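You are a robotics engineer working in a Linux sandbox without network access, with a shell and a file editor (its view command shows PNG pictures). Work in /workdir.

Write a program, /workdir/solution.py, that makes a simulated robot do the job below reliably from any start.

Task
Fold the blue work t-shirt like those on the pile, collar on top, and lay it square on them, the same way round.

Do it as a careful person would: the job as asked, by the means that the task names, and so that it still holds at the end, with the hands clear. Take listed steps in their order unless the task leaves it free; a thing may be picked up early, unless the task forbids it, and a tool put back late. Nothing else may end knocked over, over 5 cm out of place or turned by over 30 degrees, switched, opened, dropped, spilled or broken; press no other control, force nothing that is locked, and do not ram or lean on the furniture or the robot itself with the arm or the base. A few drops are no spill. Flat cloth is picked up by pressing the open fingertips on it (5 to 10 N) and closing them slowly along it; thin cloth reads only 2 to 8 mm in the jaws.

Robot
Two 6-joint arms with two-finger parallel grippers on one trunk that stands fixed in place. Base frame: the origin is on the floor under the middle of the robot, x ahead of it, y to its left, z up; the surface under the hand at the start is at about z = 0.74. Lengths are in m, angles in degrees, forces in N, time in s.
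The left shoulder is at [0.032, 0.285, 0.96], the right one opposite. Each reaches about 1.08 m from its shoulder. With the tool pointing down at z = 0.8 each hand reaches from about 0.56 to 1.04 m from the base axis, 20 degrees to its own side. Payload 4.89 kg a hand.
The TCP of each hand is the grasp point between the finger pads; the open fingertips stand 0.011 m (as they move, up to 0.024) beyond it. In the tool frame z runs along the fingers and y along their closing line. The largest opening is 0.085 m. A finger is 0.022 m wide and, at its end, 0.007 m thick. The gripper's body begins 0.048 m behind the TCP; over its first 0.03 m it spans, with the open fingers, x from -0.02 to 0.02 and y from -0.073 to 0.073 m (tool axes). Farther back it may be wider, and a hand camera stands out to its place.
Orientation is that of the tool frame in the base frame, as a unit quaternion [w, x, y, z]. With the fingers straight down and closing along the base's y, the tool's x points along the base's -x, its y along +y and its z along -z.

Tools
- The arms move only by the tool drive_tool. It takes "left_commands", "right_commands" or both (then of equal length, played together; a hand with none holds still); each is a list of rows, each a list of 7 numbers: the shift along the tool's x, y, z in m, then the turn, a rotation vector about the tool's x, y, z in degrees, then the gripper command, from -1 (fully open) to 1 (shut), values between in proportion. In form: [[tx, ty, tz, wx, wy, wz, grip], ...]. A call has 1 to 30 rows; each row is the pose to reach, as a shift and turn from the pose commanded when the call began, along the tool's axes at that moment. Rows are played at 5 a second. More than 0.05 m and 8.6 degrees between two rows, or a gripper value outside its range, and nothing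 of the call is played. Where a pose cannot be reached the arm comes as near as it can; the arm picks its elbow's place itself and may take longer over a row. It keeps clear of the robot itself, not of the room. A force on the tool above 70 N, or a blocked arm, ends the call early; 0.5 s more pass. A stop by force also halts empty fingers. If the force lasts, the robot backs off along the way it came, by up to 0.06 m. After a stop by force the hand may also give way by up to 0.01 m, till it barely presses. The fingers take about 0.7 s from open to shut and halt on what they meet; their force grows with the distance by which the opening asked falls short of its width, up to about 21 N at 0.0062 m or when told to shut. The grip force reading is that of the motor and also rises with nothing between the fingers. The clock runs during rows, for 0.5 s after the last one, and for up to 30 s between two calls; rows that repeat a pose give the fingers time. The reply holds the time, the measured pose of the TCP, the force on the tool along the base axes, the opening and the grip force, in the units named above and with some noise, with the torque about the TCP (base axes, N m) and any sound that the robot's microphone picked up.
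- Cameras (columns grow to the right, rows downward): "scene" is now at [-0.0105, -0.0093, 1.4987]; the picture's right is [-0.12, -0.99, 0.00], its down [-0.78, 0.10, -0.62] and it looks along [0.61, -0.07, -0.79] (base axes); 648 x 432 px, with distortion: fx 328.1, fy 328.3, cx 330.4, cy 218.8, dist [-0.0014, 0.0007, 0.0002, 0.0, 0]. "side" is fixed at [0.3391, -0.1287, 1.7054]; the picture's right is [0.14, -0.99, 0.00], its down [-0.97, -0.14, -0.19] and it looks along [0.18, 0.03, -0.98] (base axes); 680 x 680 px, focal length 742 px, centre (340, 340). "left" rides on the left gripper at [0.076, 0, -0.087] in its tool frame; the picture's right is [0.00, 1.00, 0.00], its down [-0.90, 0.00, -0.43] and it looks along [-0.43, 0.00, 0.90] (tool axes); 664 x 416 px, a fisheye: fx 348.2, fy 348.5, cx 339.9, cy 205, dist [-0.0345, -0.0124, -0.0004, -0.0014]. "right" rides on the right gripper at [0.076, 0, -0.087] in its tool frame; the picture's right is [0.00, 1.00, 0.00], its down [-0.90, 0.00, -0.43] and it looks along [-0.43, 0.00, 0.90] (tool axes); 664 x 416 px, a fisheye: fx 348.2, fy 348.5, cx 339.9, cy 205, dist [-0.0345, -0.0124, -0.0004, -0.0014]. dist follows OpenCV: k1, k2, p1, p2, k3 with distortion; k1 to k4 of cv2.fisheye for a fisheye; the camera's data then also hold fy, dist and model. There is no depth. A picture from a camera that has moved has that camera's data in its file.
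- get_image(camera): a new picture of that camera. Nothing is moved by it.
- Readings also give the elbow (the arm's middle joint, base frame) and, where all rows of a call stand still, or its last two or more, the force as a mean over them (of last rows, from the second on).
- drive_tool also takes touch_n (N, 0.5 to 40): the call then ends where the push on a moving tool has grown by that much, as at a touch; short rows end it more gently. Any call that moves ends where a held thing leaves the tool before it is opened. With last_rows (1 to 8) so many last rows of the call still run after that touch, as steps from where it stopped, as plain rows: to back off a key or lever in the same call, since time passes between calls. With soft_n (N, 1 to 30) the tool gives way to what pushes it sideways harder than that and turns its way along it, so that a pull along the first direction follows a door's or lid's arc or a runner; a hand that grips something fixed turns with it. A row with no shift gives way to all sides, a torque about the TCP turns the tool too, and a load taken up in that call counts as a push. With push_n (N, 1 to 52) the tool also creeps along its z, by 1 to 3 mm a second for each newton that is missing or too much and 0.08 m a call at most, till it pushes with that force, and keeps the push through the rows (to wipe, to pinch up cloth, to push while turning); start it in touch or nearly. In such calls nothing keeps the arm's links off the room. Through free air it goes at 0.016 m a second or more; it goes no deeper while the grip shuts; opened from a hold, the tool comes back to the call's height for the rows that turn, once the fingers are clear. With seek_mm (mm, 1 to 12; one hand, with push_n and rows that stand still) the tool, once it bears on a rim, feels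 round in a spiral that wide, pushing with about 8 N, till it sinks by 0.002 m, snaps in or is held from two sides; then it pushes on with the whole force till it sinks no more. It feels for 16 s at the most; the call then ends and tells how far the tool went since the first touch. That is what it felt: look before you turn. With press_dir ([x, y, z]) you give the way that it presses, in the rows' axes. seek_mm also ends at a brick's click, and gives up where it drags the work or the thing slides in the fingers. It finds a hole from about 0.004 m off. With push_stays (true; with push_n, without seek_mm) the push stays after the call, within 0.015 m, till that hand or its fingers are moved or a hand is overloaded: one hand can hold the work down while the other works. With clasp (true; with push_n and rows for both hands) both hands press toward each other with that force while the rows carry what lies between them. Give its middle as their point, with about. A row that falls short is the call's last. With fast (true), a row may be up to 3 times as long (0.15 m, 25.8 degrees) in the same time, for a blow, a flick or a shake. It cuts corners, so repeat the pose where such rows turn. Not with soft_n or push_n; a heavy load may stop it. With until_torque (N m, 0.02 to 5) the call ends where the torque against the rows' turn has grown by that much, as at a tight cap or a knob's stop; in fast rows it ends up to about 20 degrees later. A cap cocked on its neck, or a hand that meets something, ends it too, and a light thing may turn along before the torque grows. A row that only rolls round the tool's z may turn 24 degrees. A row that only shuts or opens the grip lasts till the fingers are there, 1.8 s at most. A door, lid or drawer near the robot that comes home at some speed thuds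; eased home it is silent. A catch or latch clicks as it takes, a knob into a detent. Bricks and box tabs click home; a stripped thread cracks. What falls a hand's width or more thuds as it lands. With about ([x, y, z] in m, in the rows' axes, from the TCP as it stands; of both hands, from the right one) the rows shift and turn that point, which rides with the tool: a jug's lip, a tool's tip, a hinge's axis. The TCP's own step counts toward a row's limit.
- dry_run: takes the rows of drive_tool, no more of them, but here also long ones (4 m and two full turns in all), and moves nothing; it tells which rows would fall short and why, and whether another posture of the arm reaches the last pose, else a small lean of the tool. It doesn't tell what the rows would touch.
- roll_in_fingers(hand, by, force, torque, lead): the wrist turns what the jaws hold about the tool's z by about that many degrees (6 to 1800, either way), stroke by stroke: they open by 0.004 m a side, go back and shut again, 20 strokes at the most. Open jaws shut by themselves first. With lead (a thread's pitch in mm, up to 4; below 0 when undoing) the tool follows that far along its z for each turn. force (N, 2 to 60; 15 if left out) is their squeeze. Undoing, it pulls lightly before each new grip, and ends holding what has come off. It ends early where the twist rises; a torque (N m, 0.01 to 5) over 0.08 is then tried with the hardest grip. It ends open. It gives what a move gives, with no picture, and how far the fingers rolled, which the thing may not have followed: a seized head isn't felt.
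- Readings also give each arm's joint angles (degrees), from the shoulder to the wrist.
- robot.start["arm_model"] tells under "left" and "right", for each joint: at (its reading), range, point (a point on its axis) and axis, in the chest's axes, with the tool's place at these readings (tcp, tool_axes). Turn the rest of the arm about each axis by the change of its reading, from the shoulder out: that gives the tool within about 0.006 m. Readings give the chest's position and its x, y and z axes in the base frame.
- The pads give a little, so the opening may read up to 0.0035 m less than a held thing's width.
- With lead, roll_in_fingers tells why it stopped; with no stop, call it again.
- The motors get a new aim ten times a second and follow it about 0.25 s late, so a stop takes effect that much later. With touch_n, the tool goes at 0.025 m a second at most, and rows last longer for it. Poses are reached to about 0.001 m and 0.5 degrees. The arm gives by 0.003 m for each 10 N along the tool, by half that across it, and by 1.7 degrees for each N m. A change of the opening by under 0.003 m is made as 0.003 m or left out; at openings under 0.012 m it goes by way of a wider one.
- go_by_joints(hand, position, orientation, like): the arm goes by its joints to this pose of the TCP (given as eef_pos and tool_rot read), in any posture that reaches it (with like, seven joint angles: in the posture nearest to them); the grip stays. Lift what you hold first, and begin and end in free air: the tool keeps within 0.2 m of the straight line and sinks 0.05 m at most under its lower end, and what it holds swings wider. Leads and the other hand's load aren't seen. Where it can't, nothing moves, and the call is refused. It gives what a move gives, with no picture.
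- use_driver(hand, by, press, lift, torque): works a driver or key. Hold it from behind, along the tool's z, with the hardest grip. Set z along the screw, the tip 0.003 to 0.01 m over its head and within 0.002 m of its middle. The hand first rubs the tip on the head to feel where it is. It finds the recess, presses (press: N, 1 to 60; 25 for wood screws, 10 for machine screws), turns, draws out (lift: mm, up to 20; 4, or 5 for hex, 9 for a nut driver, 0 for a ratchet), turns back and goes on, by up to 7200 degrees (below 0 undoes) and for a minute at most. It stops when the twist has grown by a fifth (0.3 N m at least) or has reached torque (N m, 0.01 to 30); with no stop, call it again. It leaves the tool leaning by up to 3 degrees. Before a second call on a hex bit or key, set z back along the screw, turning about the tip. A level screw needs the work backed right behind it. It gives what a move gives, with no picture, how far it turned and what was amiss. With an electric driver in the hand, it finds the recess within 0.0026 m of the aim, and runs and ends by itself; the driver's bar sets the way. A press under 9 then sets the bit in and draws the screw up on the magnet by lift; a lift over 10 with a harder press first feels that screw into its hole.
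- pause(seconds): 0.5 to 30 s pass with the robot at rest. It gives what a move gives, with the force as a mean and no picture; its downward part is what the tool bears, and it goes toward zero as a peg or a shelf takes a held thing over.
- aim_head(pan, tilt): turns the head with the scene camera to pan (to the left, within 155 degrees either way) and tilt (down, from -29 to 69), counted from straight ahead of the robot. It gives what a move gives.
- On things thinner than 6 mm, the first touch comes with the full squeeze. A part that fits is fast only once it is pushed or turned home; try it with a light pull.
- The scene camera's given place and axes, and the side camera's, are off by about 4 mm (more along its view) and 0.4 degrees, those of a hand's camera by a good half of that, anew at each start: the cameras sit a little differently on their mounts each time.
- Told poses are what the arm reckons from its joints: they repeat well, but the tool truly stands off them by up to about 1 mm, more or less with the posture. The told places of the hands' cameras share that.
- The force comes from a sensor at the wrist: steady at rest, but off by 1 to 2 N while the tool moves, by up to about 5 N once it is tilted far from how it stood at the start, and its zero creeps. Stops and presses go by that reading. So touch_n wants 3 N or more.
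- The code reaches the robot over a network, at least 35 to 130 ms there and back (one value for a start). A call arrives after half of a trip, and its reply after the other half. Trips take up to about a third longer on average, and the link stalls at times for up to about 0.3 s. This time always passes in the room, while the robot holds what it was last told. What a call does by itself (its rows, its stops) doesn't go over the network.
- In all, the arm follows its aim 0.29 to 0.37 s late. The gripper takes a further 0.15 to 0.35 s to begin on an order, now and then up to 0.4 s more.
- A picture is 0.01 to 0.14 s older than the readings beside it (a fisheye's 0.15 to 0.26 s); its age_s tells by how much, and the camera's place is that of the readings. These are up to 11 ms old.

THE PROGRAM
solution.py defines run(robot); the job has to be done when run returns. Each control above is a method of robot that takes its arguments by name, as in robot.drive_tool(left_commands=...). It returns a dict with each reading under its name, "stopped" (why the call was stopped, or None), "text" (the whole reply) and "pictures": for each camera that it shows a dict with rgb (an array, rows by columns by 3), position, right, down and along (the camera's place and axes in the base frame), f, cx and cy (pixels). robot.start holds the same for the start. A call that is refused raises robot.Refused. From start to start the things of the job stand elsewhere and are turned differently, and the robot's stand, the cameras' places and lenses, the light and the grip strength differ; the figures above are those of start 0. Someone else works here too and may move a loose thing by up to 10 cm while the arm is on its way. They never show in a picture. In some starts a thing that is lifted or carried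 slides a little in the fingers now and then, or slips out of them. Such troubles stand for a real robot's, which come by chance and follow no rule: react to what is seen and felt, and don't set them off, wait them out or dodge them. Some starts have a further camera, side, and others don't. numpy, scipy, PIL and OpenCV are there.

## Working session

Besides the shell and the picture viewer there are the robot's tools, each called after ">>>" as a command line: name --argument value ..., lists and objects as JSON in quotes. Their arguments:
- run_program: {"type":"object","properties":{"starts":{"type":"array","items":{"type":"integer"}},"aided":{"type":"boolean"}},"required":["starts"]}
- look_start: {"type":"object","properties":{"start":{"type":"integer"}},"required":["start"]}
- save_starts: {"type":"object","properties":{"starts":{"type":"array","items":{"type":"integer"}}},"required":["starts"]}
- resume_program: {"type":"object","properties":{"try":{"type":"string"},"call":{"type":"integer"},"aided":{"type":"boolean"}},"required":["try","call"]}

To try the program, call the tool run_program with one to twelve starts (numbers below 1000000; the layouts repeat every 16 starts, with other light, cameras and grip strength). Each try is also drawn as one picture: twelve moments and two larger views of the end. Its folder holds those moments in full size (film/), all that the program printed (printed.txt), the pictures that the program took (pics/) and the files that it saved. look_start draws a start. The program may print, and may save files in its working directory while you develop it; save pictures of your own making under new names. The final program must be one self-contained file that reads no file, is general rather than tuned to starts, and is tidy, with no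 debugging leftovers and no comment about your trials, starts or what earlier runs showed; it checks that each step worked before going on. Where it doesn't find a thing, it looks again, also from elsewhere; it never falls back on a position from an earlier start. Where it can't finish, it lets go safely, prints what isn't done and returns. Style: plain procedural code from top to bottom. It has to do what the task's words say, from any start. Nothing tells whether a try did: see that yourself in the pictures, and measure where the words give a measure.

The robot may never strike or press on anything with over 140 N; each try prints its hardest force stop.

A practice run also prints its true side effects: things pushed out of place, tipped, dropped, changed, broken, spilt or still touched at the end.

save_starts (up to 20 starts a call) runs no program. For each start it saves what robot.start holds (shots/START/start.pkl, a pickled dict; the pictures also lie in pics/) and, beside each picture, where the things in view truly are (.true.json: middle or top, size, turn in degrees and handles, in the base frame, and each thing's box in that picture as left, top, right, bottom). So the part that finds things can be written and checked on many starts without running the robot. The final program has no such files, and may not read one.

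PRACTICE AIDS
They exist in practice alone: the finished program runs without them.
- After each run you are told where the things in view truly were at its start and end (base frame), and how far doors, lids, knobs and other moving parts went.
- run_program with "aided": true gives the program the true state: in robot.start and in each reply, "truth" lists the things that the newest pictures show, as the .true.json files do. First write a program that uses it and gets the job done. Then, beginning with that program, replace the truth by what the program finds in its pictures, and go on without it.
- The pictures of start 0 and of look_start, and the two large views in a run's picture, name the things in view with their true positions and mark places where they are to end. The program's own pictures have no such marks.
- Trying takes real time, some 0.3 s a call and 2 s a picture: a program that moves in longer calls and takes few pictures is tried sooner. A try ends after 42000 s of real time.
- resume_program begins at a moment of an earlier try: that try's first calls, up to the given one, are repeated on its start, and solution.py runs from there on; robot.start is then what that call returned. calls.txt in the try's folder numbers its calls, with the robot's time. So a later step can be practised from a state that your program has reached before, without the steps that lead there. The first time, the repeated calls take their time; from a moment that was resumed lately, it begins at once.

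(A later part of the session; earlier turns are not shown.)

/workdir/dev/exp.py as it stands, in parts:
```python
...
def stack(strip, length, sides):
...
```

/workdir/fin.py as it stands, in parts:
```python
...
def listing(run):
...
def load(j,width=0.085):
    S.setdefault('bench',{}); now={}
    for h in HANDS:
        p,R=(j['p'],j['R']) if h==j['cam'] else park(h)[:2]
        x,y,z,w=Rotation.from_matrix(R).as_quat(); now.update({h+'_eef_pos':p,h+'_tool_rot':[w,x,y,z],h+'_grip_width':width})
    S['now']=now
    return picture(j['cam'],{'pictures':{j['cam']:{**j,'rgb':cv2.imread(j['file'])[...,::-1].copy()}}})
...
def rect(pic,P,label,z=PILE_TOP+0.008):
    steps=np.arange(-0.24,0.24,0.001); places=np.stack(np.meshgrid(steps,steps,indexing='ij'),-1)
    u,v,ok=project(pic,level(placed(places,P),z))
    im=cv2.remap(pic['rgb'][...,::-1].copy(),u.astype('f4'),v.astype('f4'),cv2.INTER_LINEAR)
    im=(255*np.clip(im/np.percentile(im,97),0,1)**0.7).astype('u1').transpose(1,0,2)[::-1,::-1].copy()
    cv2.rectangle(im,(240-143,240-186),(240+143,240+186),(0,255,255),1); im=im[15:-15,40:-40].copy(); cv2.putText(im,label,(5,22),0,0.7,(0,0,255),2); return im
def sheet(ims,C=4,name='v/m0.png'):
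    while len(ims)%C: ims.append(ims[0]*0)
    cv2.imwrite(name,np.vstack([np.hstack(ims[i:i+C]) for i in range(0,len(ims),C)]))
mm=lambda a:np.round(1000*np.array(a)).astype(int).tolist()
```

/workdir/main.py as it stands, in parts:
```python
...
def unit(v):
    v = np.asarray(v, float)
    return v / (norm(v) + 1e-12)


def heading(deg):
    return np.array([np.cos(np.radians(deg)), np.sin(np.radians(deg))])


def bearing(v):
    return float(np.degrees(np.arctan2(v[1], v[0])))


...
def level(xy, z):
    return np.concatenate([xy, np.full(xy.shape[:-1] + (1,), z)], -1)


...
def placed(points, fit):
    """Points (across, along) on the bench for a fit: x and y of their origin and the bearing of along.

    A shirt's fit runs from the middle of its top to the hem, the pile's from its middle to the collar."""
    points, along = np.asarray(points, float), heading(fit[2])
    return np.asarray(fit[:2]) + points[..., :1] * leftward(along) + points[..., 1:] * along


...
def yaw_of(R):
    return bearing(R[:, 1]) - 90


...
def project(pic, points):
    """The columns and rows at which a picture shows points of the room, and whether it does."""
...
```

View /workdir/v/m2.png

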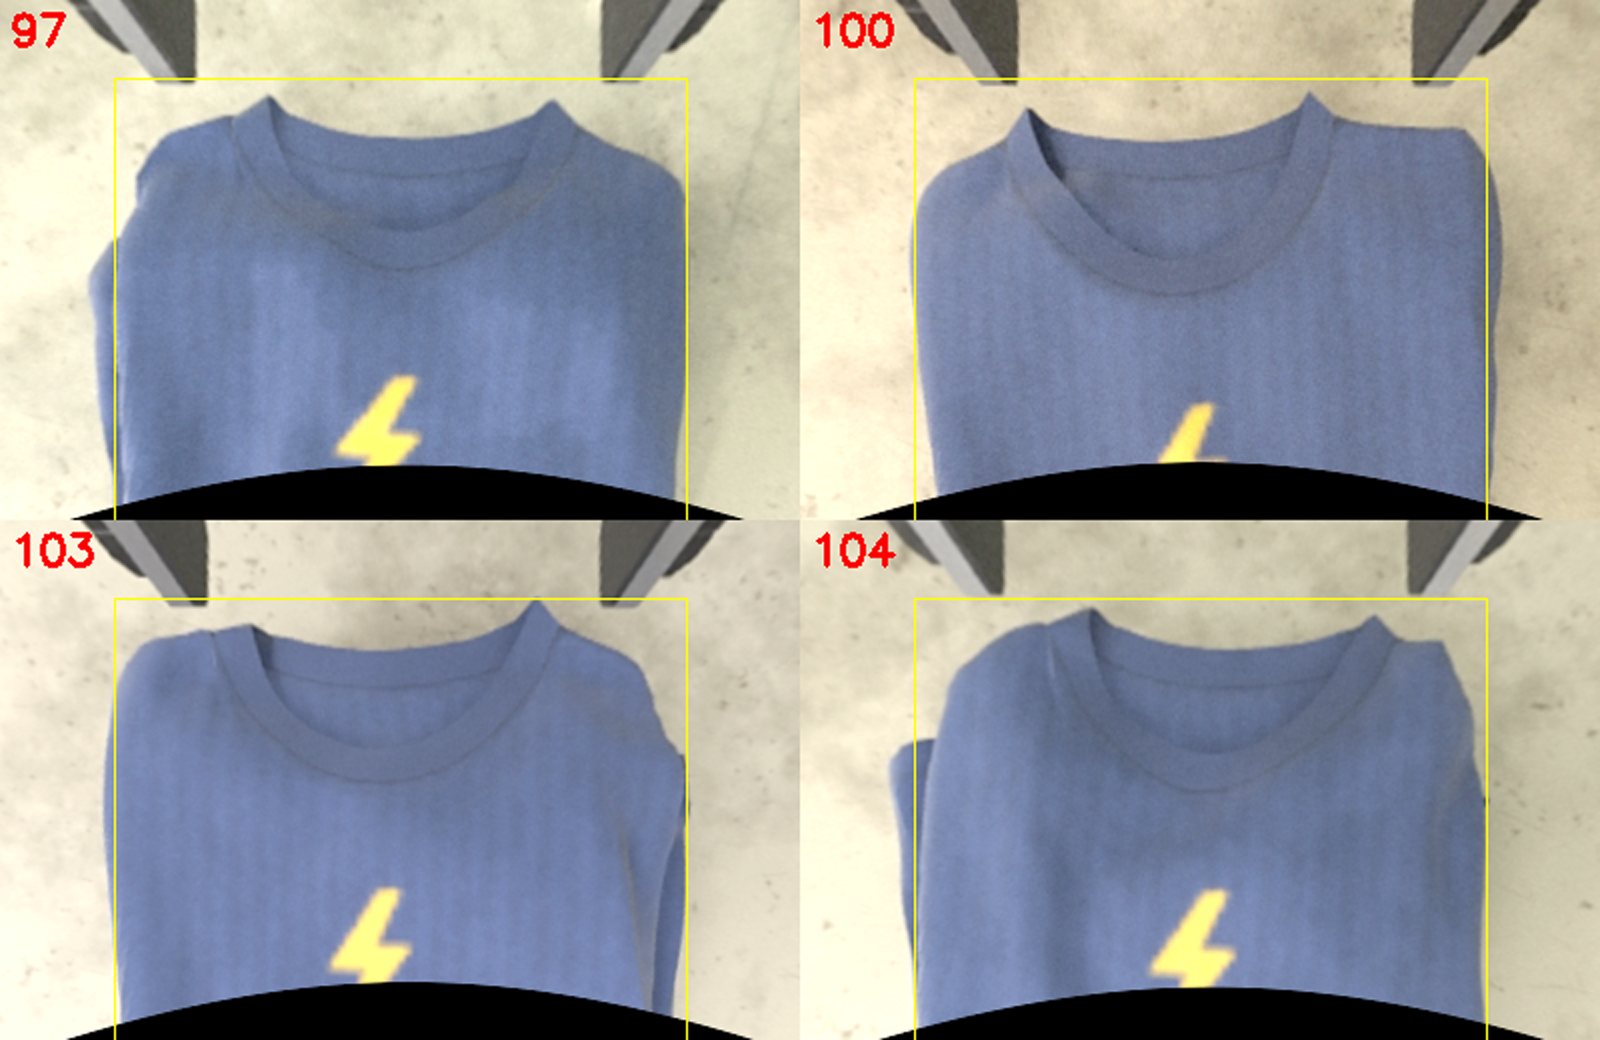

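```bash
cd /workdir; cat f3.py; echo -----; cat f4.py; echo -----; cat f5.py; echo -----; export OMP_NUM_THREADS=1; python3 - <<'EOF'
from fin import *
L=listing('036_start104')
for j in L[-24:]:
    print(j['n'],j['cam'],j['t'],np.round(j.get('p',[0]),3), round(yaw_of(j['R'])) if 'R' in j else '')
EOF
```

```text
from fin import *
# pictures before the last pinch: strip (l, r), hem look (l, r), last look (l, r)
ims=[]
for a in sys.argv[2:]:
    k,*idx=a.split(':'); L=listing(f'{sys.argv[1]}_start{k}')
    I=[i for i,j in enumerate(L) if j['cam']=='left' and j['p'][2]<0.9 and L[i-1]['cam']=='right' and abs(L[i-1]['p'][2]-1.14)<0.006]
    for n,i in enumerate(I):
        if idx and str(n) not in idx[0].split(','): continue
        s=max(q for q in range(i) if L[q]['cam']=='left' and abs(L[q]['p'][2]-1.01)<0.004)
        print(k,n,[(L[q]['n'],L[q]['cam'][0],mm(L[q]['p']) if 'p' in L[q] else '',np.round(L[q]['R'][:,2],2).tolist() if 'p' in L[q] else '') for q in range(i,min(i+4,len(L)))])
        for q in (s,i,i+1):
            im=cv2.imread(L[q]['file']); im=(255*np.clip(im/np.percentile(im,97),0,1)**0.7).astype('u1'); im=cv2.resize(im,None,fx=0.85,fy=0.85,interpolation=cv2.INTER_AREA); cv2.putText(im,f'{k}.{n}',(20,25),0,0.8,(0,0,255),2); ims.append(im)
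sheet(ims,3)
-----
from fin import *
def setp(h,p,R,w):
    x,y,z,q=Rotation.from_matrix(R).as_quat(); S['now'].update({h+'_eef_pos':p,h+'_tool_rot':[q,x,y,z],h+'_grip_width':w})
L={j['n']:j for j in listing('036_start98')}
for a,b,pl in ((685,686,683),(847,848,845)):
  for lost in HANDS:
    P=pile_from(L[pl] if pl in L else L[max(n for n in L if n<a)]); S.update(pile=P,bench={'front':.25,'left':.84,'back':1.04},jaw={h:0 for h in HANDS}); S['may be on pile']=False
    for h,n in zip(HANDS,(a,b)):
        R=L[n]['R']; setp(h,L[n]['p']+[0,0.037,-0.118],R,0.0065)
    calls=[0]; W={h:0.0065 for h in HANDS}
    def play(paths,**o):
        calls[0]+=1; n=len(next(iter(paths.values()))); k=8 if calls[0]==1 else n
        Pp={h:paths.get(h,[(*pose(h),0.03)]*n) for h in HANDS}
        g=[gap(beads(limbs('left',*x)),beads(limbs('right',*y))) for x,y in zip(Pp['left'],Pp['right'])]
        print('  rows',n,list(paths),'gap',mm(min(g)),*( [mm(g[:14]),[round(posture('left',*x[:2])['span'],2) for x in Pp['left']][::2]] if calls[0]<3 else []))
        if calls[0]==1: W[lost]=0
        for h in paths: setp(h,*paths[h][k-1][:2],max(W[h],paths[h][k-1][2])); S['jaw'][h]=paths[h][k-1][2]
        return 'left the tool' if calls[0]==1 else None
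    M.play=play; M.take_end=lambda *a:True; print(a,lost,P,yaw_of(L[a]['R']))
    try: lay_on_pile(np.array([0.62,0.48,yaw_of(L[a]['R'])-90]))
    except Trouble as e: print(e); put_down()
-----
from fin import *
BENCH={0:(.26,.74),1:(.20,.93),2:(.25,.84),3:(.55,.94),4:(.50,.89),5:(.21,.78),6:(.26,1.0),7:(.31,.40),8:(.21,.80),9:(.36,.74),10:(.30,.94),11:(.31,.83),12:(.40,.79),13:(.25,.80),14:(.40,.69),15:(.25,.83)}
def setp(h,p,R,w):
    x,y,z,q=Rotation.from_matrix(R).as_quat(); S['now'].update({h+'_eef_pos':p,h+'_tool_rot':[q,x,y,z],h+'_grip_width':w})
class Stop(Exception): pass
def lifts(run,k):
    L=listing(f'{run}_start{k}')
    for i in [i for i,j in enumerate(L) if j['cam']=='left' and j['p'][2]<0.9 and L[i-1]['cam']=='right' and abs(L[i-1]['p'][2]-1.14)<0.006]:
        P=pile_from(L[i-2]); f,l=BENCH[int(k)%16]; S.update(pile=P,bench={'front':f,'left':l,'back':f+.79},jaw={h:0 for h in HANDS})
        for h,j in zip(HANDS,L[i:i+2]): setp(h,j['p']+[0,0.037,-0.118],j['R'],0.0065)
        yield np.array([0.62,0.48,yaw_of(L[i]['R'])-90])
if __name__=='__main__':
  for k in sys.argv[2:]:
    for n,fit in enumerate(lifts(sys.argv[1],k)):
        def mv(ways,*a):
            for h in HANDS: print(k,n,h[0],mm(pose(h)[0]),*['%4.0f%4.0f |'%tuple(np.degrees(np.arcsin(R[:2,2]))) for p,R in [pose(h)]+ways[h]])
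            A,B=(limbs(h,*ways[h][2],0.007) for h in HANDS)
            print('      ',sorted((round(gap(beads([a]),beads([b])),3),i,j) for i,a in enumerate(A) for j,b in enumerate(B))[:2]); raise Stop
        M.move=mv; M.take_end=lambda *a:True
        try: lay_on_pile(fit)
        except Stop: pass
-----
305 right 547.8 [ 0.645 -0.222  1.011] 90
307 left 547.9 [0.603 0.466 0.883] 70
308 right 549.7 [ 0.588 -0.185  0.883] -270
314 scene 564.7 [0] 
319 left 587.4 [0.691 0.307 1.011] -270
320 right 589.9 [ 0.691 -0.222  1.011] -270
322 left 591.3 [0.435 0.313 0.883] 89
323 right 591.4 [ 0.547 -0.185  0.883] 89
328 scene 599.0 [0] 
330 scene 609.7 [0] 
334 left 623.9 [0.615 0.338 1.011] 90
335 right 624.0 [ 0.612 -0.151  1.011] 89
337 left 626.4 [ 0.713 -0.19   0.882] -2
338 right 627.5 [ 0.485 -0.183  0.884] -2
342 left 638.9 [0.737 0.291 0.844] -2
343 right 638.9 [0.499 0.289 0.842] -2
348 right -1 [ 0.261 -0.492  1.14 ] 10
353 right -1 [ 0.256 -0.24   1.141] 6
355 right -1 [ 0.25  -0.249  1.141] 10
357 left -1 [0.711 0.151 0.883] -2
358 right -1 [0.516 0.155 0.878] -2
368 right -1 [ 0.25  -0.25   1.141] 10
370 right -1 [ 0.515 -0.207  0.941] 10
377 right -1 [ 0.255 -0.488  1.142] 7
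```

```bash
cd /workdir; export OMP_NUM_THREADS=1; cat > f8.py <<'EOF'
# rectified packets on the bench just before the last pinch: left half from the left camera, right half from the right one
from fin import *
ims=[]
for k in sys.argv[2:]:
    L=listing(f'{sys.argv[1]}_start{k}')
    I=[i for i,j in enumerate(L) if j['cam']=='left' and j['p'][2]<0.9 and L[i-1]['cam']=='right' and abs(L[i-1]['p'][2]-1.14)<0.006]
    for n,i in enumerate(I):
        mid=(L[i]['p']+L[i+1]['p'])[:2]/2; y=yaw_of(L[i]['R'])+90
        P=np.array([*(mid+heading(y)*0.19),y])
        a,b=(rect(load(L[q]),P,f'{k}.{n}',0.765) for q in (i,i+1))
        a[:,:200]=b[:,:200]; ims.append(cv2.resize(a,None,fx=0.8,fy=0.8,interpolation=cv2.INTER_AREA))
sheet(ims,5)
EOF
python3 f8.py 036 96 97 98 99 100 102 103 104 106 108 109 111
```

```text
(no output)
```

View /workdir/v/m0.png

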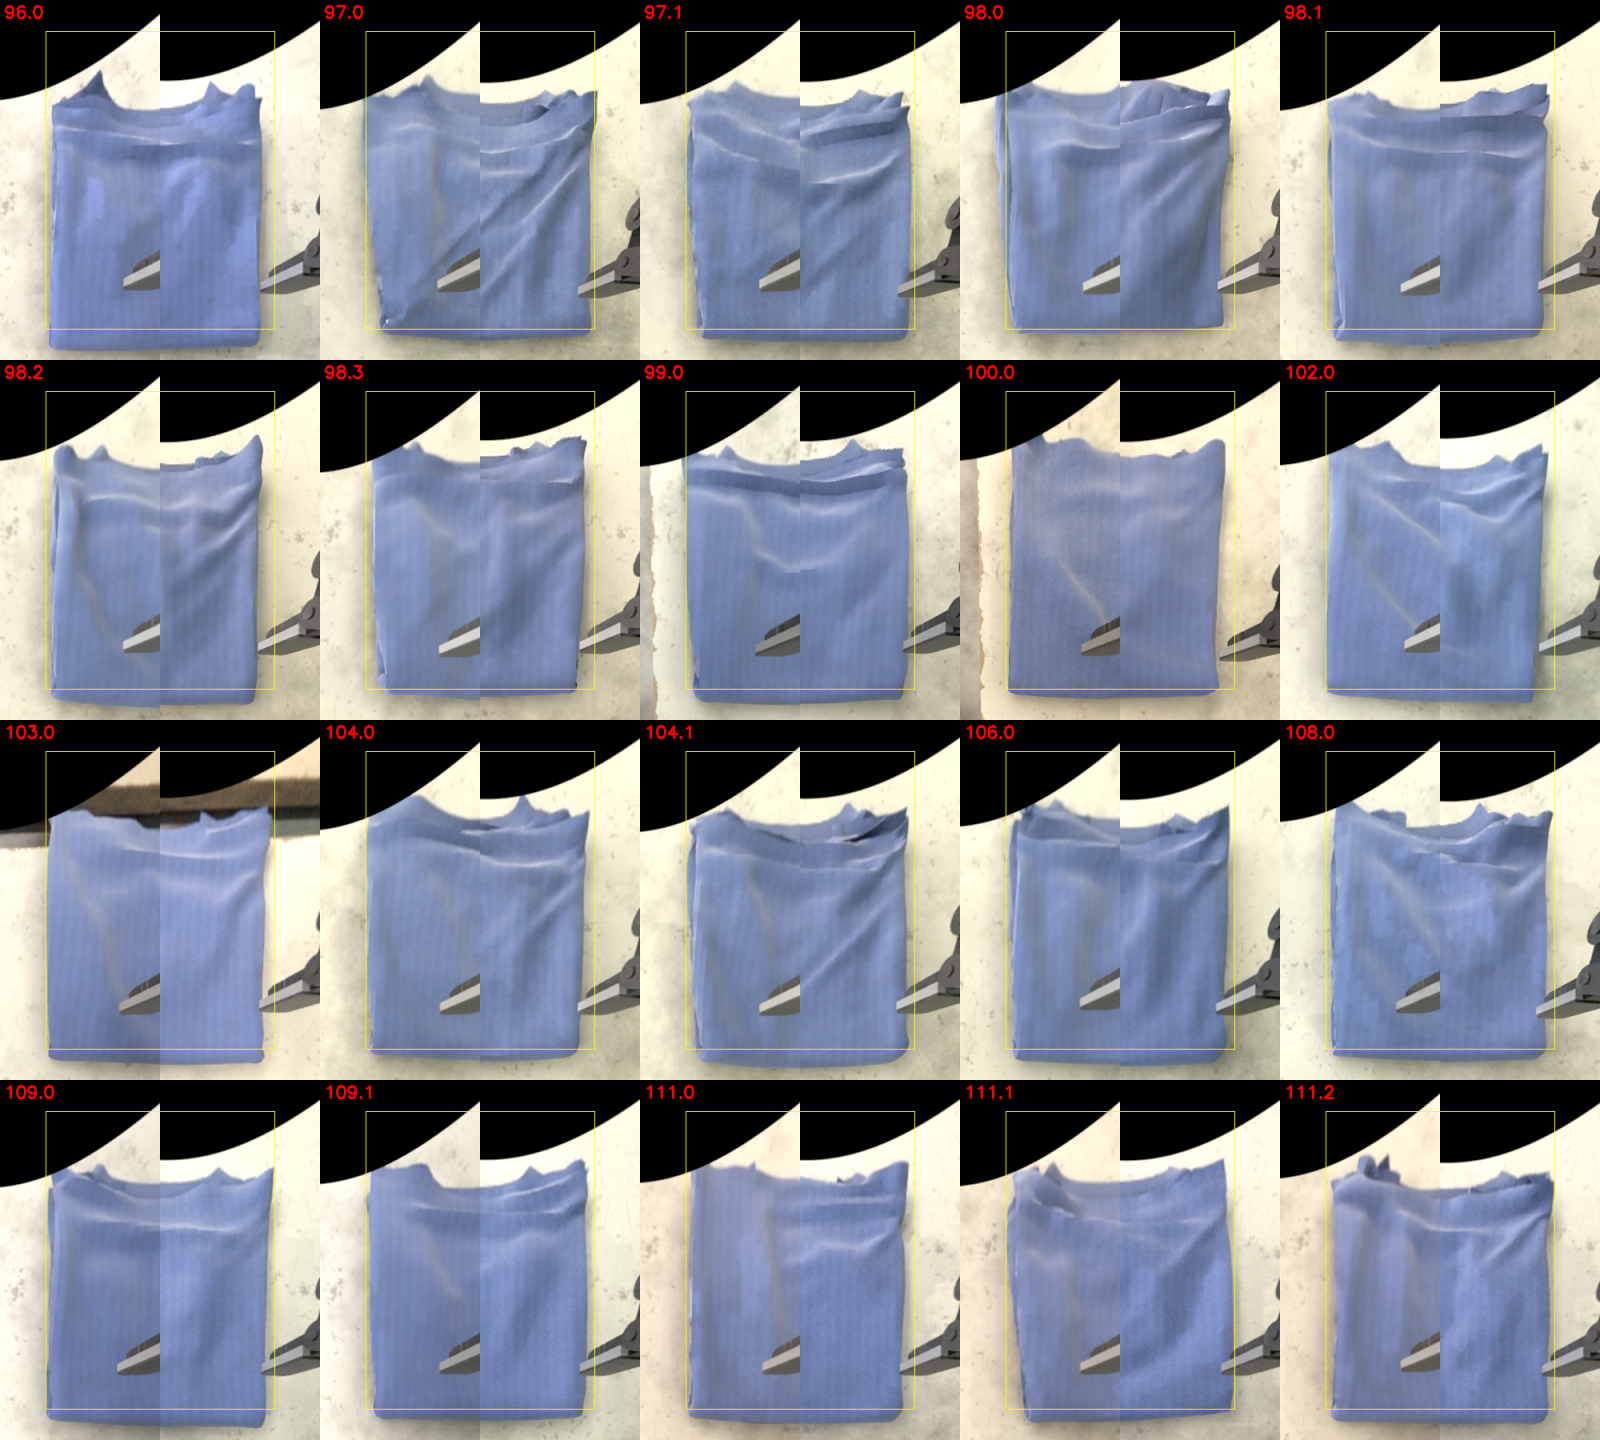

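```bash
cd /workdir; tail -48 runs/035_start86/printed.txt | cut -c1-260; ls runs/035_start86 | head -50 | tr '\n' ' '; grep -n "#dbg" main.py | cut -c1-220
```

```text
The shirt lies folded on the pile.
calls.txt d001_tip.png d002_tip.png d003_tip.png d004_tip.png d005_hem.png d006_collar.png d007_rough.png d008_tip.png d009_tip.png d010_tip.png d011_tip.png d012_collar.png d013_tip.png d014_tip.png d015_tip.png d016_tip.png d017_tip.png d018_hem.png d019_collar.png d020_flat.png d021_tip.png d022_hem.png d023_collar.png d024_front.png d025_flat.png d026_strip.png d027_left_look.png d028_right_look.png d029_left_hem.png d030_right_hem.png d031_pile.png d032_pile.png d033_collar.png d034_head_end.png film film.png log.txt p001_scene.pkl p002_left.pkl p003_right.pkl p004_scene.pkl p005_scene.pkl p006_right.pkl p007_scene.pkl p008_scene.pkl p009_right.pkl p010_scene.pkl p011_right.pkl p012_right.pkl 7:import time, pickle  #dbg
65:def note(*a):  #dbg
66:    with open("log.txt", "a") as f:  #dbg
67:        print(*[np.round(x, 3).tolist() if isinstance(x, (np.ndarray, float)) else x for x in a], file=f)  #dbg
68:def save(name, im):  #dbg
69:    S["n"] = S.get("n", 0) + 1  #dbg
70:    cv2.imwrite(f"d{S['n']:03d}_{name}.png", im)  #dbg
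71:def watch_hands(name):  #dbg
72:    for h in HANDS: save(h + "_" + name, picture(h)["rgb"][..., ::-1])  #dbg
73:def watch(name, point):  #dbg
74:    save("head_" + name, head_picture(point)["rgb"][..., ::-1])  #dbg
75:def topview(name, pic, marks=(), lines=(), z=TABLE + 0.004, other=None):  #dbg
76:    G = GRID[:400, 130:830]; im, best = np.zeros(G.shape[:2] + (3,), "u1"), np.full(G.shape[:2], 99.0)  #dbg
77:    for q in [pic] + [other] * (other is not None):  #dbg
78:        u, v, ok = project(q, level(G, z)); u[~ok] = -9  #dbg
79:        cost = norm(level(G, z) - q["position"], axis=-1) + 100 * ~ok + 5 * cv2.remap(q["arms"], u.astype("f4"), v.astype("f4"), cv2.INTER_NEAREST)  #dbg
80:        im[cost < best] = cv2.remap(q["rgb"][..., ::-1].copy(), u.astype("f4"), v.astype("f4"), cv2.INTER_LINEAR)[cost < best]; best = np.minimum(best, cost)  #dbg
81:    px = lambda m: (int(cell_of(m)[1]) - 130, int(cell_of(m)[0]))  #dbg
82:    for m in marks: cv2.circle(im, px(m), 3, (0, 0, 255), 1)  #dbg
83:    for l in lines: cv2.polylines(im, [np.array([px(m) for m in l], np.int32)], True, (0, 255, 255), 1)  #dbg
84:    save(name, im[::-1, ::-1])  #dbg
337:        t0 = time.time()  #dbg
340:        extra = [l for l in reply["text"].split("\n") if l and not l.startswith(("left_", "right_", "time_s", "chest", "head", "left joints", "right joints", "truth"))]  #dbg
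341:        if extra: note("   >>", " / ".join(extra)[:300])  #dbg
342:        note(f"t={reply['time_s']:.1f} n={len(next(iter(parts.values())))} real={time.time() - t0:.0f}", *[f"| {h[0]} {np.round(reply[h+'_eef_pos'],3)} F{reply[h+'_wrist_force']} w={reply[h+'_grip_width']}" for h in 
417:    if most <= 0.015 or any(ks): note("travel", ks, most)  #dbg
539:    for t in reply.get("truth", []):  #dbg
540:        if t["name"].startswith("blue"): S["truth"] = t; note("   truth", camera, t.get("own_corners"), t.get("neck"), t.get("lies_open"), t.get("top_z"))  #dbg
541:    S["piletruth"] = [(t["centre"], t["yaw"] + 90) for t in reply.get("truth", []) if t["name"].startswith("folded")]  #dbg
550:    S["pk"] = S.get("pk", 0) + 1; pickle.dump({"now": {k: v for k, v in S["now"].items() if k not in ("pictures", "truth", "text")}, "camera": camera, "pile": S["pile"], "bench": S["bench"], "truth": S.get("truth"), 
664:    note("lead", lead, light.sum())  #dbg
684:        note("survey", [(np.round(GRID[b].mean(0), 3).tolist(), round(b.sum() * CELL ** 2, 3)) for b in found], np.array(fill))  #dbg
690:            note("pile", S["pile"], "bench", {k: round(float(v), 3) for k, v in S["bench"].items()})  #dbg
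834:            note("no grasp", targets)  #dbg
840:        for h in targets: note("target", h, *targets[h], "->", *(found[h] or ()))  #dbg
866:    note("sweep", length, *[f"{h} {turns[h][:, 2].round(2)} {ends[h][1][:, 2].round(2)}" for h in HANDS])  #dbg
897:    note("hanging", float(depth[found[0]].max()), 0, max(ys) - min(ys))  #dbg
1026:    note("hem?", width, rough, np.abs(edge[:, 1]).max(), along, S["newer"], grown(~seen, 4)[cell_of(left)])  #dbg
1042:    topview("hem" if hem else "tip", S["dbgpic"], hem or [tip])  #dbg
1057:    topview("collar", S["dbgpic"], [peak, shoulder])  #dbg
1059:        note("no shoulder", peak, shoulder)  #dbg
1174:    note("side", fit, "guess", guess, "faults", np.array([max((error - 0.0025) / 0.0012, 0), (norm(corner - fit[:2]) - np.hypot(HALF_BODY, LENGTH)) / 0.04, norm(tip - sleeve_end(fit)) / 0.075, wrap(fit[2] - guess[2]
1175:    topview("rough" if rough > 1 else "front" if face_up else "flat", pics["left"], [corner, tip], [placed(np.concatenate([PATTERN[::-1] * [-1, 1], PATTERN]), fit)], other=pics["right"])  #dbg
1233:    note("slack", slack)  #dbg
1243:    note("far fold", far, bearing(toward), "fit", fit, "flap", *flap.values())  #dbg
1257:    note("near fold", near[0], bearing(near[1]), "short", *short.values())  #dbg
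1266:    topview("strip", pics["right"], other=pics["left"])  #dbg
1280:    note("strip", fit, "length", length, "width", (far[0] - near[0]) @ leftward(axis))  #dbg
1282:    note("halves", np.percentile(halves, [0, 10, 50, 90, 100]))  #dbg
1300:        save(h + "_look", pic["rgb"][..., ::-1])  #dbg
1309:    note("shoulders", *found, "guess", placed([0, top_edge(span / 2)], guess))  #dbg
1322:    note("hem pull", pull, *[f"{h} {pose(h)[1][:, 2].round(2)} {yaw_of(pose(h)[1]):.0f}" for h in HANDS])  #dbg
1332:    watch_hands("hem")  #dbg
1353:            note("pile trouble")  #dbg
1360:        note("pile seen", found, norm(corners[0] - corners[1]), S.get("piletruth"))  #dbg
1428:    note("pile goal", goal)  #dbg
1447:    note("last grip", start, span, *[turns[h][:, 2] for h in HANDS])  #dbg
1450:    note("banks", *[float(np.degrees(np.arcsin(pose(h)[1][:2, 2] @ leftward(heading(S["pile"][2] - 0.5))) - np.arcsin(turns[h][1, 2]))) for h in HANDS], *[pose(h)[1][:, 2] for h in HANDS])  #dbg
1476:    save("pile", pic["rgb"][..., ::-1])  #dbg
1493:    note("top view", *view.values())  #dbg
1503:    save("collar", S["dbgpic"]["rgb"][..., ::-1])  #dbg
1513:    note("collar", places[np.unravel_index(match.argmax(), match.shape)] + [0, COLLAR_DEPTH], match.max())  #dbg
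1532:    note("verdict", np.array(list(faults.values())), worst)  #dbg
1582:        note("TROUBLE", trouble)  #dbg
1583:        if not isinstance(trouble, Trouble): note(__import__("traceback").format_exc())  #dbg
1609:    watch("end", at(S["pile"], TABLE))  #dbg
```

```bash
cd /workdir; tail -42 runs/035_start86/log.txt | cut -c1-230; cat > g1.py <<'EOF'
import glob,re,numpy as np
for f in sorted(glob.glob('runs/03[45]_start*/log.txt')):
    L=open(f).read().split('\n')
    for i,l in enumerate(L):
        if l.startswith('last grip'):
            T=[x for x in L[:i] if x.startswith('t=')][-2:]; A=[x for x in L[i:] if x.startswith('t=')][:2]
            g=lambda x:[(round(float(a.split(',')[2])),round(1000*float(w),1)) for a,w in re.findall(r'F\[([^\]]*)\] w=([-\d.]+)',x)]
            tv=next((x for x in L[i:i+22] if x.startswith('top view')),'')
            n=[float(v) for v in re.findall(r'-?\d+\.?\d*',tv)]
            print(f[5:-8],'press',[a for a,w in g(T[0])],'shut',g(T[1]),'lifted',[w for a,w in g(A[0])],[w for a,w in g(A[1])],*(('W',round(1000*(n[2]-n[0])),'bulge',round(1000*n[4]),'let',round(1000*n[5]),round(1000*n[6]),round(n[7],1)) if n else ()))
EOF
python3 g1.py
```

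```text
   truth left [[0.648, 0.443, 0.755], [0.538, 0.44, 0.747], [0.659, 0.352, 0.752], [0.535, 0.335, 0.745]] [0.629, 0.464, 0.742] 0.27 0.785
   pic 118 left
   truth right [[0.648, 0.443, 0.755], [0.538, 0.44, 0.747], [0.659, 0.352, 0.752], [0.535, 0.335, 0.745]] [0.629, 0.464, 0.742] 0.27 0.785
   pic 119 right
t=713.2 n=12 real=2 | l [0.726 0.476 0.84 ] F[0.1, 0.8, -0.4] w=0.03 | r [ 0.371 -0.251  1.136] F[-0.1, 0.0, 0.8] w=0.0852
   truth right [[0.648, 0.443, 0.755], [0.538, 0.44, 0.747], [0.659, 0.352, 0.752], [0.535, 0.335, 0.745]] [0.629, 0.464, 0.742] 0.27 0.785
   pic 120 right
pile seen [0.545, -0.297, -13.182] 0.264 [([0.538, -0.295, 0.769], -13.0), ([0.553, -0.291, 0.749], -15.0)]
pile goal [0.545, -0.297, -13.182]
t=715.0 n=3 real=1 | l [0.726 0.476 0.84 ] F[0.3, 0.5, -0.2] w=0.03 | r [ 0.38  -0.258  1.14 ] F[-1.2, 0.1, 0.9] w=0.0852
   truth right [[0.648, 0.443, 0.755], [0.538, 0.44, 0.747], [0.659, 0.352, 0.752], [0.535, 0.335, 0.745]] [0.629, 0.464, 0.742] 0.27 0.785
   pic 121 right
top view [-0.132, -0.188] [0.138, 0.152] 0.002 [0.002, -0.082, -0.335] 0.011
t=717.7 n=9 real=2 | l [0.711 0.145 0.882] F[-0.2, 0.8, -0.1] w=0.0501 | r [0.518 0.143 0.881] F[-0.5, -1.0, 1.3] w=0.0501
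   truth left [[0.648, 0.443, 0.755], [0.538, 0.44, 0.747], [0.659, 0.352, 0.752], [0.535, 0.335, 0.745]] [0.629, 0.464, 0.742] 0.27 0.785
   pic 122 left
   truth right [[0.648, 0.443, 0.755], [0.538, 0.44, 0.747], [0.659, 0.352, 0.752], [0.535, 0.335, 0.745]] [0.629, 0.464, 0.742] 0.27 0.785
   pic 123 right
target left [0.708, 0.145] [-0.006, 1.0] 0 -> [0.708, 0.132] [-0.006, 1.0]
target right [0.516, 0.144] [-0.006, 1.0] 0 -> [0.516, 0.137] [-0.006, 1.0]
t=719.7 n=5 real=18 | l [0.712 0.144 0.768] F[-1.9, 1.8, 12.7] w=0.0516 | r [0.517 0.152 0.766] F[-0.2, 3.0, 13.8] w=0.0528
t=722.3 n=5 real=53 | l [0.714 0.166 0.771] F[-2.1, -4.9, 24.9] w=0.0087 | r [0.517 0.171 0.765] F[0.3, -4.4, 15.2] w=0.0267
last grip [0.614, 0.168] 0.199 [0.013, -0.309, -0.951] [0.012, 0.147, -0.989]
t=729.5 n=30 real=124 | l [ 0.752 -0.062  1.182] F[0.0, 0.4, -1.5] w=0.0081 | r [ 0.645 -0.236  1.186] F[-0.8, 0.0, 0.0] w=0.0069
t=732.7 n=12 real=60 | l [ 0.747 -0.244  1.175] F[0.0, -0.5, -1.3] w=0.0081 | r [ 0.707 -0.445  1.18 ] F[-0.7, 0.3, -0.2] w=0.0069
banks 0.182 -0.508 [0.524, -0.453, -0.721] [-0.126, 0.176, -0.976]
t=738.3 n=23 real=129 | l [ 0.44  -0.164  0.827] F[1.3, -0.2, 0.7] w=0.0075 | r [ 0.389 -0.363  0.825] F[1.2, 0.1, 2.1] w=0.0072
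sweep 0.045 left [-0.22 -0.26 -0.94] [-0.22 -0.26 -0.94] right [-0.11  0.19 -0.98] [-0.11  0.19 -0.98]
t=741.1 n=10 real=40 | l [ 0.379 -0.149  0.878] F[0.0, 0.7, -0.8] w=0.0348 | r [ 0.328 -0.348  0.876] F[-0.9, -0.4, 0.5] w=0.0351
t=744.1 n=11 real=2 | l [0.424 0.619 1.051] F[0.1, 0.7, -0.1] w=0.0447 | r [ 0.329 -0.348  0.876] F[-0.7, -0.1, 0.2] w=0.0351
t=746.7 n=9 real=2 | l [0.424 0.619 1.051] F[-0.2, 0.0, 0.1] w=0.0447 | r [ 0.379 -0.257  1.14 ] F[-0.2, -0.8, 0.6] w=0.0852
   truth right [[0.682, -0.289, 0.787], [0.616, -0.41, 0.793], [0.606, -0.286, 0.784], [0.608, -0.352, 0.798]] [0.709, -0.336, 0.781] 0.29 0.822
   pic 124 right
top view [-0.148, -0.19] [0.144, 0.176] 0.014 [0.012, -0.074, 3.415] 0.014
t=749.2 n=8 real=1 | l [0.424 0.619 1.051] F[-0.2, -0.2, -0.4] w=0.0447 | r [ 0.643 -0.32   0.94 ] F[-0.3, -0.3, 0.0] w=0.0852
   truth right [[0.682, -0.289, 0.787], [0.616, -0.41, 0.793], [0.606, -0.286, 0.784], [0.608, -0.352, 0.798]] [0.709, -0.336, 0.781] 0.29 0.822
   pic 125 right
collar [-0.001, 0.192] 0.742784
verdict [0.32, 0.48, 0.7, 0.24, 0.536, 0.476] some cloth sticks out
t=751.1 n=5 real=1 | l [0.42 0.62 1.05] F[-0.4, -0.1, -0.3] w=0.0447 | r [ 0.42 -0.4   1.05] F[-0.2, -0.8, 1.0] w=0.0453
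   truth scene [[0.682, -0.289, 0.787], [0.616, -0.41, 0.793], [0.606, -0.286, 0.784], [0.608, -0.352, 0.798]] [0.709, -0.336, 0.781] 0.29 0.822
   pic 126 scene
034_start64 press [16, 12] shut [(21, 20.4), (20, 24.8)] lifted [6.4, 7.6] [6.4, 7.6] W 308 bulge 851000 let 18 -90 -1.3
034_start65 press [14, 13] shut [(24, 9.7), (29, 8.6)] lifted [6.8, 7.2] [6.8, 7.2] W 270 bulge 788000 let 21 -98 -11.7
034_start66 press [14, 14] shut [(25, 8.4), (20, 24.4)] lifted [6.8, 8.4] [6.4, 8.0] W 294 bulge 879000 let 11 -84 -0.4
034_start67 press [13, 11] shut [(24, 8.0), (22, 7.7)] lifted [6.4, 6.4] [6.1, 6.4] W 294 bulge 889000 let -11 -83 -2.3
034_start68 press [14, 12] shut [(24, 8.4), (15, 23.2)] lifted [6.1, 7.2] [6.1, 7.2] W 294 bulge 823000 let 4 -74 -0.0
034_start71 press [15, 13] shut [(19, 25.1), (21, 23.2)] lifted [6.7, 7.6] [6.7, 7.6] W 300 bulge 800000 let 23 -90 0.4
034_start73 press [14, 13] shut [(27, 8.0), (16, 24.0)] lifted [7.2, 6.4] [6.8, 6.4] W 304 bulge 815000 let 7 -93 -1.8
034_start74 press [13, 12] shut [(25, 9.2), (21, 23.1)] lifted [8.4, 7.6] [8.0, 7.1] W 288 bulge 842000 let 8 -97 -3.9
034_start75 press [16, 12] shut [(18, 26.4), (26, 8.0)] lifted [7.2, 7.2] [6.8, 7.2] W 304 bulge 738000 let 27 -88 0.5
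034_start76 press [14, 13] shut [(24, 8.0), (30, 8.4)] lifted [7.2, 6.8] [7.2, 6.4] W 302 bulge 876000 let 14 -88 -2.1
034_start79 press [15, 16] shut [(25, 6.7), (21, 23.5)] lifted [6.4, 7.3] [6.4, 7.3] W 292 bulge 932000 let 15 -81 -0.6
035_start81 press [15, 13] shut [(26, 7.4), (28, 7.4)] lifted [6.6, 7.0] [6.6, 6.6] W 288 bulge 10 let 6 -63 0.9
035_start83 press [8, 12] shut [(14, 7.3), (25, 15.1)] lifted [6.5, 6.5] [6.0, 6.0] W 296 bulge 8 let -24 -84 5.6
035_start83 press [9, 14] shut [(15, 7.5), (15, 21.6)] lifted [7.3, 6.5] [6.8, 6.5] W 296 bulge 6 let -11 -84 -3.2
035_start84 press [12, 13] shut [(23, 7.0), (26, 7.0)] lifted [6.3, 6.3] [5.9, 5.9] W 300 bulge 16 let -6 -65 8.9
035_start84 press [13, 14] shut [(23, 8.1), (27, 11.5)] lifted [6.7, 6.3] [6.7, 5.9] W 300 bulge 10 let 24 -72 -5.2
035_start85 press [13, 13] shut [(25, 7.6), (21, 24.8)] lifted [6.5, 7.6] [6.0, 7.6] W 292 bulge 10 let -6 -70 3.4
035_start85 press [15, 16] shut [(23, 7.9), (31, 7.6)] lifted [6.7, 6.7] [6.7, 6.5] W 292 bulge 10 let 3 -87 1.1
035_start86 press [13, 14] shut [(25, 8.7), (15, 26.7)] lifted [8.1, 6.9] [8.1, 6.9] W 292 bulge 14 let 12 -74 3.4
035_start87 press [15, 13] shut [(25, 8.9), (26, 8.5)] lifted [6.3, 7.0] [5.9, 6.7] W 300 bulge 14 let -1 -50 -1.6
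035_start88 press [12, 11] shut [(23, 7.6), (24, 7.6)] lifted [6.8, 6.8] [6.5, 6.8] W 306 bulge 14 let -4 -79 2.8
035_start88 press [10, 13] shut [(17, 6.8), (21, 23.0)] lifted [6.5, 7.6] [6.1, 7.6] W 290 bulge 10 let 3 -57 1.4
035_start89 press [15, 12] shut [(25, 9.6), (14, 28.4)] lifted [7.3, 7.3] [6.9, 7.3] W 302 bulge 12 let 10 -71 -2.1
035_start89 press [15, 13] shut [(26, 7.6), (27, 9.2)] lifted [5.3, 8.3] [5.3, 8.3] W 292 bulge 10 let 4 -52 2.2
035_start91 press [14, 13] shut [(24, 7.9), (18, 20.5)] lifted [7.3, 4.4] [7.3, 4.4] W 298 bulge 16 let 19 -60 5.1
035_start91 press [14, 13] shut [(26, 7.9), (27, 7.3)] lifted [6.4, 5.9] [6.4, 5.9] W 288 bulge 14 let 16 -66 1.1
035_start92 press [14, 13] shut [(25, 8.4), (26, 7.2)] lifted [6.8, 6.8] [6.8, 6.8] W 290 bulge 12 let 13 -75 -0.0
035_start93 press [16, 15] shut [(28, 7.9), (19, 31.0)] lifted [6.8, 7.6] [6.5, 7.6] W 306 bulge 14 let 24 -68 4.6
035_start93 press [14, 14] shut [(26, 7.2), (20, 22.7)] lifted [6.5, 4.3] [6.5, 4.3] W 306 bulge 14 let 6 -74 -10.8
035_start94 press [12, 14] shut [(24, 8.0), (18, 23.1)] lifted [6.3, 8.4] [5.9, 8.0] W 304 bulge 14 let 1 -89 2.3
035_start94 press [13, 14] shut [(23, 8.0), (22, 18.5)] lifted [7.3, 6.6] [6.6, 6.6] W 286 bulge 8 let -9 -64 -0.1
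```

```bash
cd /workdir; export OMP_NUM_THREADS=1; grep "^t=" runs/033_start5/log.txt | cut -c1-30 | tail -12 | tr '\n' ';'; echo; cat > f9.py <<'EOF'
# rectified strips (sides folded in) before the hem is taken
from fin import *
ims=[]
for k in sys.argv[2:]:
    L=listing(f'{sys.argv[1]}_start{k}')
    I=[i for i,j in enumerate(L) if j['cam']=='left' and j['p'][2]<0.9 and L[i-1]['cam']=='right' and abs(L[i-1]['p'][2]-1.14)<0.006]
    for n,i in enumerate(I):
        s=max(q for q in range(i) if L[q]['cam']=='left' and abs(L[q]['p'][2]-1.01)<0.004)
        a,b=L[s]['p'][:2],L[s+1]['p'][:2]; fit=np.array([*(a-0.16*unit(b-a)),bearing(b-a)])
        pl=np.stack(np.meshgrid(np.arange(-0.17,0.17,0.0016),np.arange(-0.04,0.72,0.0016)),-1); out=[]
        for q in (s,s+1):
            pic=load(L[q]); u,v,ok=project(pic,level(placed(pl,fit),0.748)); im=cv2.remap(pic['rgb'][...,::-1].copy(),u.astype('f4'),v.astype('f4'),cv2.INTER_LINEAR)
            out.append((255*np.clip(im/np.percentile(im,97),0,1)**0.7).astype('u1'))
        im=out[0]; im[215:]=out[1][215:]; cv2.putText(im,f'{k}.{n}',(5,18),0,0.6,(0,0,255),2); ims.append(im)
        print(k,n,'fit',mm(fit[:2]),round(fit[2],1),[(L[q]['cam'][0],mm(L[q]['p']),np.round(L[q]['R'][:2,2],2).tolist()) for q in range(s+2,i) if L[q]['p'][2]<0.9])
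sheet(ims,7)
EOF
python3 f9.py 036 96 97 98 99 100 102 103 104 106 108 109 111
```

```text
t=217.8 n=6 real=23 | l [ 0.60;t=219.7 n=5 real=23 | l [ 0.60;t=222.9 n=5 real=22 | l [ 0.60;t=225.2 n=7 real=28 | l [ 0.60;t=227.6 n=7 real=29 | l [ 0.60;t=231.7 n=15 real=50 | l [ 0.7;t=237.3 n=23 real=83 | l [ 0.3;t=240.4 n=10 real=36 | l [ 0.3;t=243.9 n=14 real=2 | l [0.417;t=246.4 n=9 real=1 | l [0.417 ;t=248.8 n=8 real=1 | l [0.417 ;t=250.7 n=5 real=1 | l [0.42  ;
96 0 fit [626, 424] -91.2 [('l', [715, -270, 887], [0.34, -0.02]), ('r', [490, -263, 885], [0.5, -0.02]), ('l', [743, 257, 845], [-0.01, 0.0]), ('r', [505, 265, 846], [0.26, -0.01])]
97 0 fit [585, 747] -90.5 [('l', [717, 82, 882], [0.0, -0.0]), ('r', [461, 85, 882], [0.0, 0.0]), ('l', [723, 298, 842], [-0.01, 0.0]), ('r', [456, 297, 841], [0.25, -0.01])]
97 1 fit [623, 742] -92.4 [('l', [720, 54, 883], [-0.17, 0.01]), ('r', [483, 64, 883], [0.0, -0.0]), ('l', [733, 290, 844], [-0.0, -0.0]), ('r', [486, 298, 842], [0.25, -0.02])]
98 0 fit [632, 479] -89.9 [('l', [745, -200, 884], [0.17, -0.01]), ('r', [509, -187, 884], [0.17, -0.01]), ('l', [779, 295, 843], [-0.01, 0.0]), ('r', [530, 295, 840], [0.26, -0.02])]
98 1 fit [617, 467] -90.4 [('l', [717, -226, 885], [0.17, -0.0]), ('r', [492, -222, 884], [0.18, -0.0]), ('l', [733, 291, 846], [-0.0, -0.0]), ('r', [496, 290, 844], [0.25, -0.01])]
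98 2 fit [624, 483] -90.6 [('l', [722, -210, 884], [0.17, 0.0]), ('r', [506, -209, 886], [0.34, -0.0]), ('l', [734, 287, 845], [-0.01, -0.0]), ('r', [507, 295, 843], [0.26, -0.0])]
98 3 fit [625, 480] -91.8 [('l', [715, -206, 887], [0.18, -0.01]), ('r', [486, -198, 884], [0.18, -0.01]), ('l', [739, 291, 843], [-0.01, -0.0]), ('r', [495, 297, 842], [0.26, -0.01])]
99 0 fit [718, 550] -91.2 [('l', [816, -136, 886], [0.35, -0.01]), ('r', [585, -131, 886], [0.5, -0.01]), ('l', [838, 288, 845], [0.0, -0.0]), ('r', [596, 294, 843], [0.25, -0.01])]
100 0 fit [667, 565] -90.9 [('l', [762, -128, 884], [0.18, -0.0]), ('r', [549, -124, 885], [0.34, -0.0]), ('l', [780, 285, 843], [-0.0, -0.0]), ('r', [555, 294, 841], [0.26, -0.01])]
102 0 fit [633, 685] -92.0 [('l', [724, -14, 884], [-0.17, 0.01]), ('r', [494, -4, 882], [-0.0, 0.0]), ('l', [738, 287, 847], [-0.0, 0.0]), ('r', [499, 301, 841], [0.25, -0.02])]
103 0 fit [634, 419] -90.7 [('l', [719, -249, 883], [0.35, -0.01]), ('r', [489, -243, 886], [0.34, -0.01]), ('l', [746, 252, 841], [-0.01, -0.0]), ('r', [501, 266, 842], [0.26, -0.01])]
104 0 fit [613, 480] -88.4 [('l', [734, -202, 885], [0.17, -0.0]), ('r', [500, -200, 884], [0.18, -0.0]), ('l', [745, 298, 845], [-0.01, 0.0]), ('r', [497, 287, 845], [0.26, 0.0])]
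104 1 fit [616, 498] -90.4 [('l', [713, -190, 882], [0.17, -0.0]), ('r', [485, -183, 884], [0.17, -0.01]), ('l', [737, 291, 844], [-0.0, 0.0]), ('r', [499, 289, 842], [0.25, -0.01])]
106 0 fit [608, 706] -90.2 [('l', [728, 15, 885], [-0.17, 0.01]), ('r', [490, 20, 883], [-0.0, 0.0]), ('l', [737, 289, 845], [-0.0, -0.0]), ('r', [492, 297, 842], [0.25, -0.01])]
108 0 fit [636, 476] -91.0 [('l', [731, -208, 884], [0.17, -0.0]), ('r', [504, -203, 885], [0.34, -0.01]), ('l', [753, 296, 844], [-0.01, 0.01]), ('r', [515, 289, 840], [0.26, -0.01])]
109 0 fit [618, 547] -90.5 [('l', [714, -155, 882], [-0.01, 0.0]), ('r', [480, -143, 884], [0.17, -0.01]), ('l', [741, 287, 844], [-0.01, -0.0]), ('r', [496, 297, 843], [0.25, -0.02])]
109 1 fit [625, 540] -90.4 [('l', [720, -155, 884], [-0.0, -0.0]), ('r', [488, -149, 884], [0.17, -0.0]), ('l', [736, 289, 842], [-0.01, -0.0]), ('r', [492, 294, 845], [0.25, -0.0])]
111 0 fit [633, 585] -91.6 [('l', [717, -114, 884], [-0.18, 0.01]), ('r', [490, -103, 882], [0.0, 0.0]), ('l', [736, 279, 846], [-0.01, 0.0]), ('r', [500, 298, 840], [0.25, -0.02])]
111 1 fit [598, 580] -88.7 [('l', [712, -106, 884], [-0.17, 0.0]), ('r', [483, -103, 882], [0.01, 0.0]), ('l', [721, 296, 844], [-0.01, 0.0]), ('r', [479, 285, 843], [0.25, -0.0])]
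111 2 fit [620, 585] -90.7 [('l', [716, -103, 883], [-0.17, 0.01]), ('r', [483, -96, 883], [0.0, -0.0]), ('l', [731, 291, 846], [-0.01, 0.0]), ('r', [488, 287, 845], [0.25, -0.0])]
```

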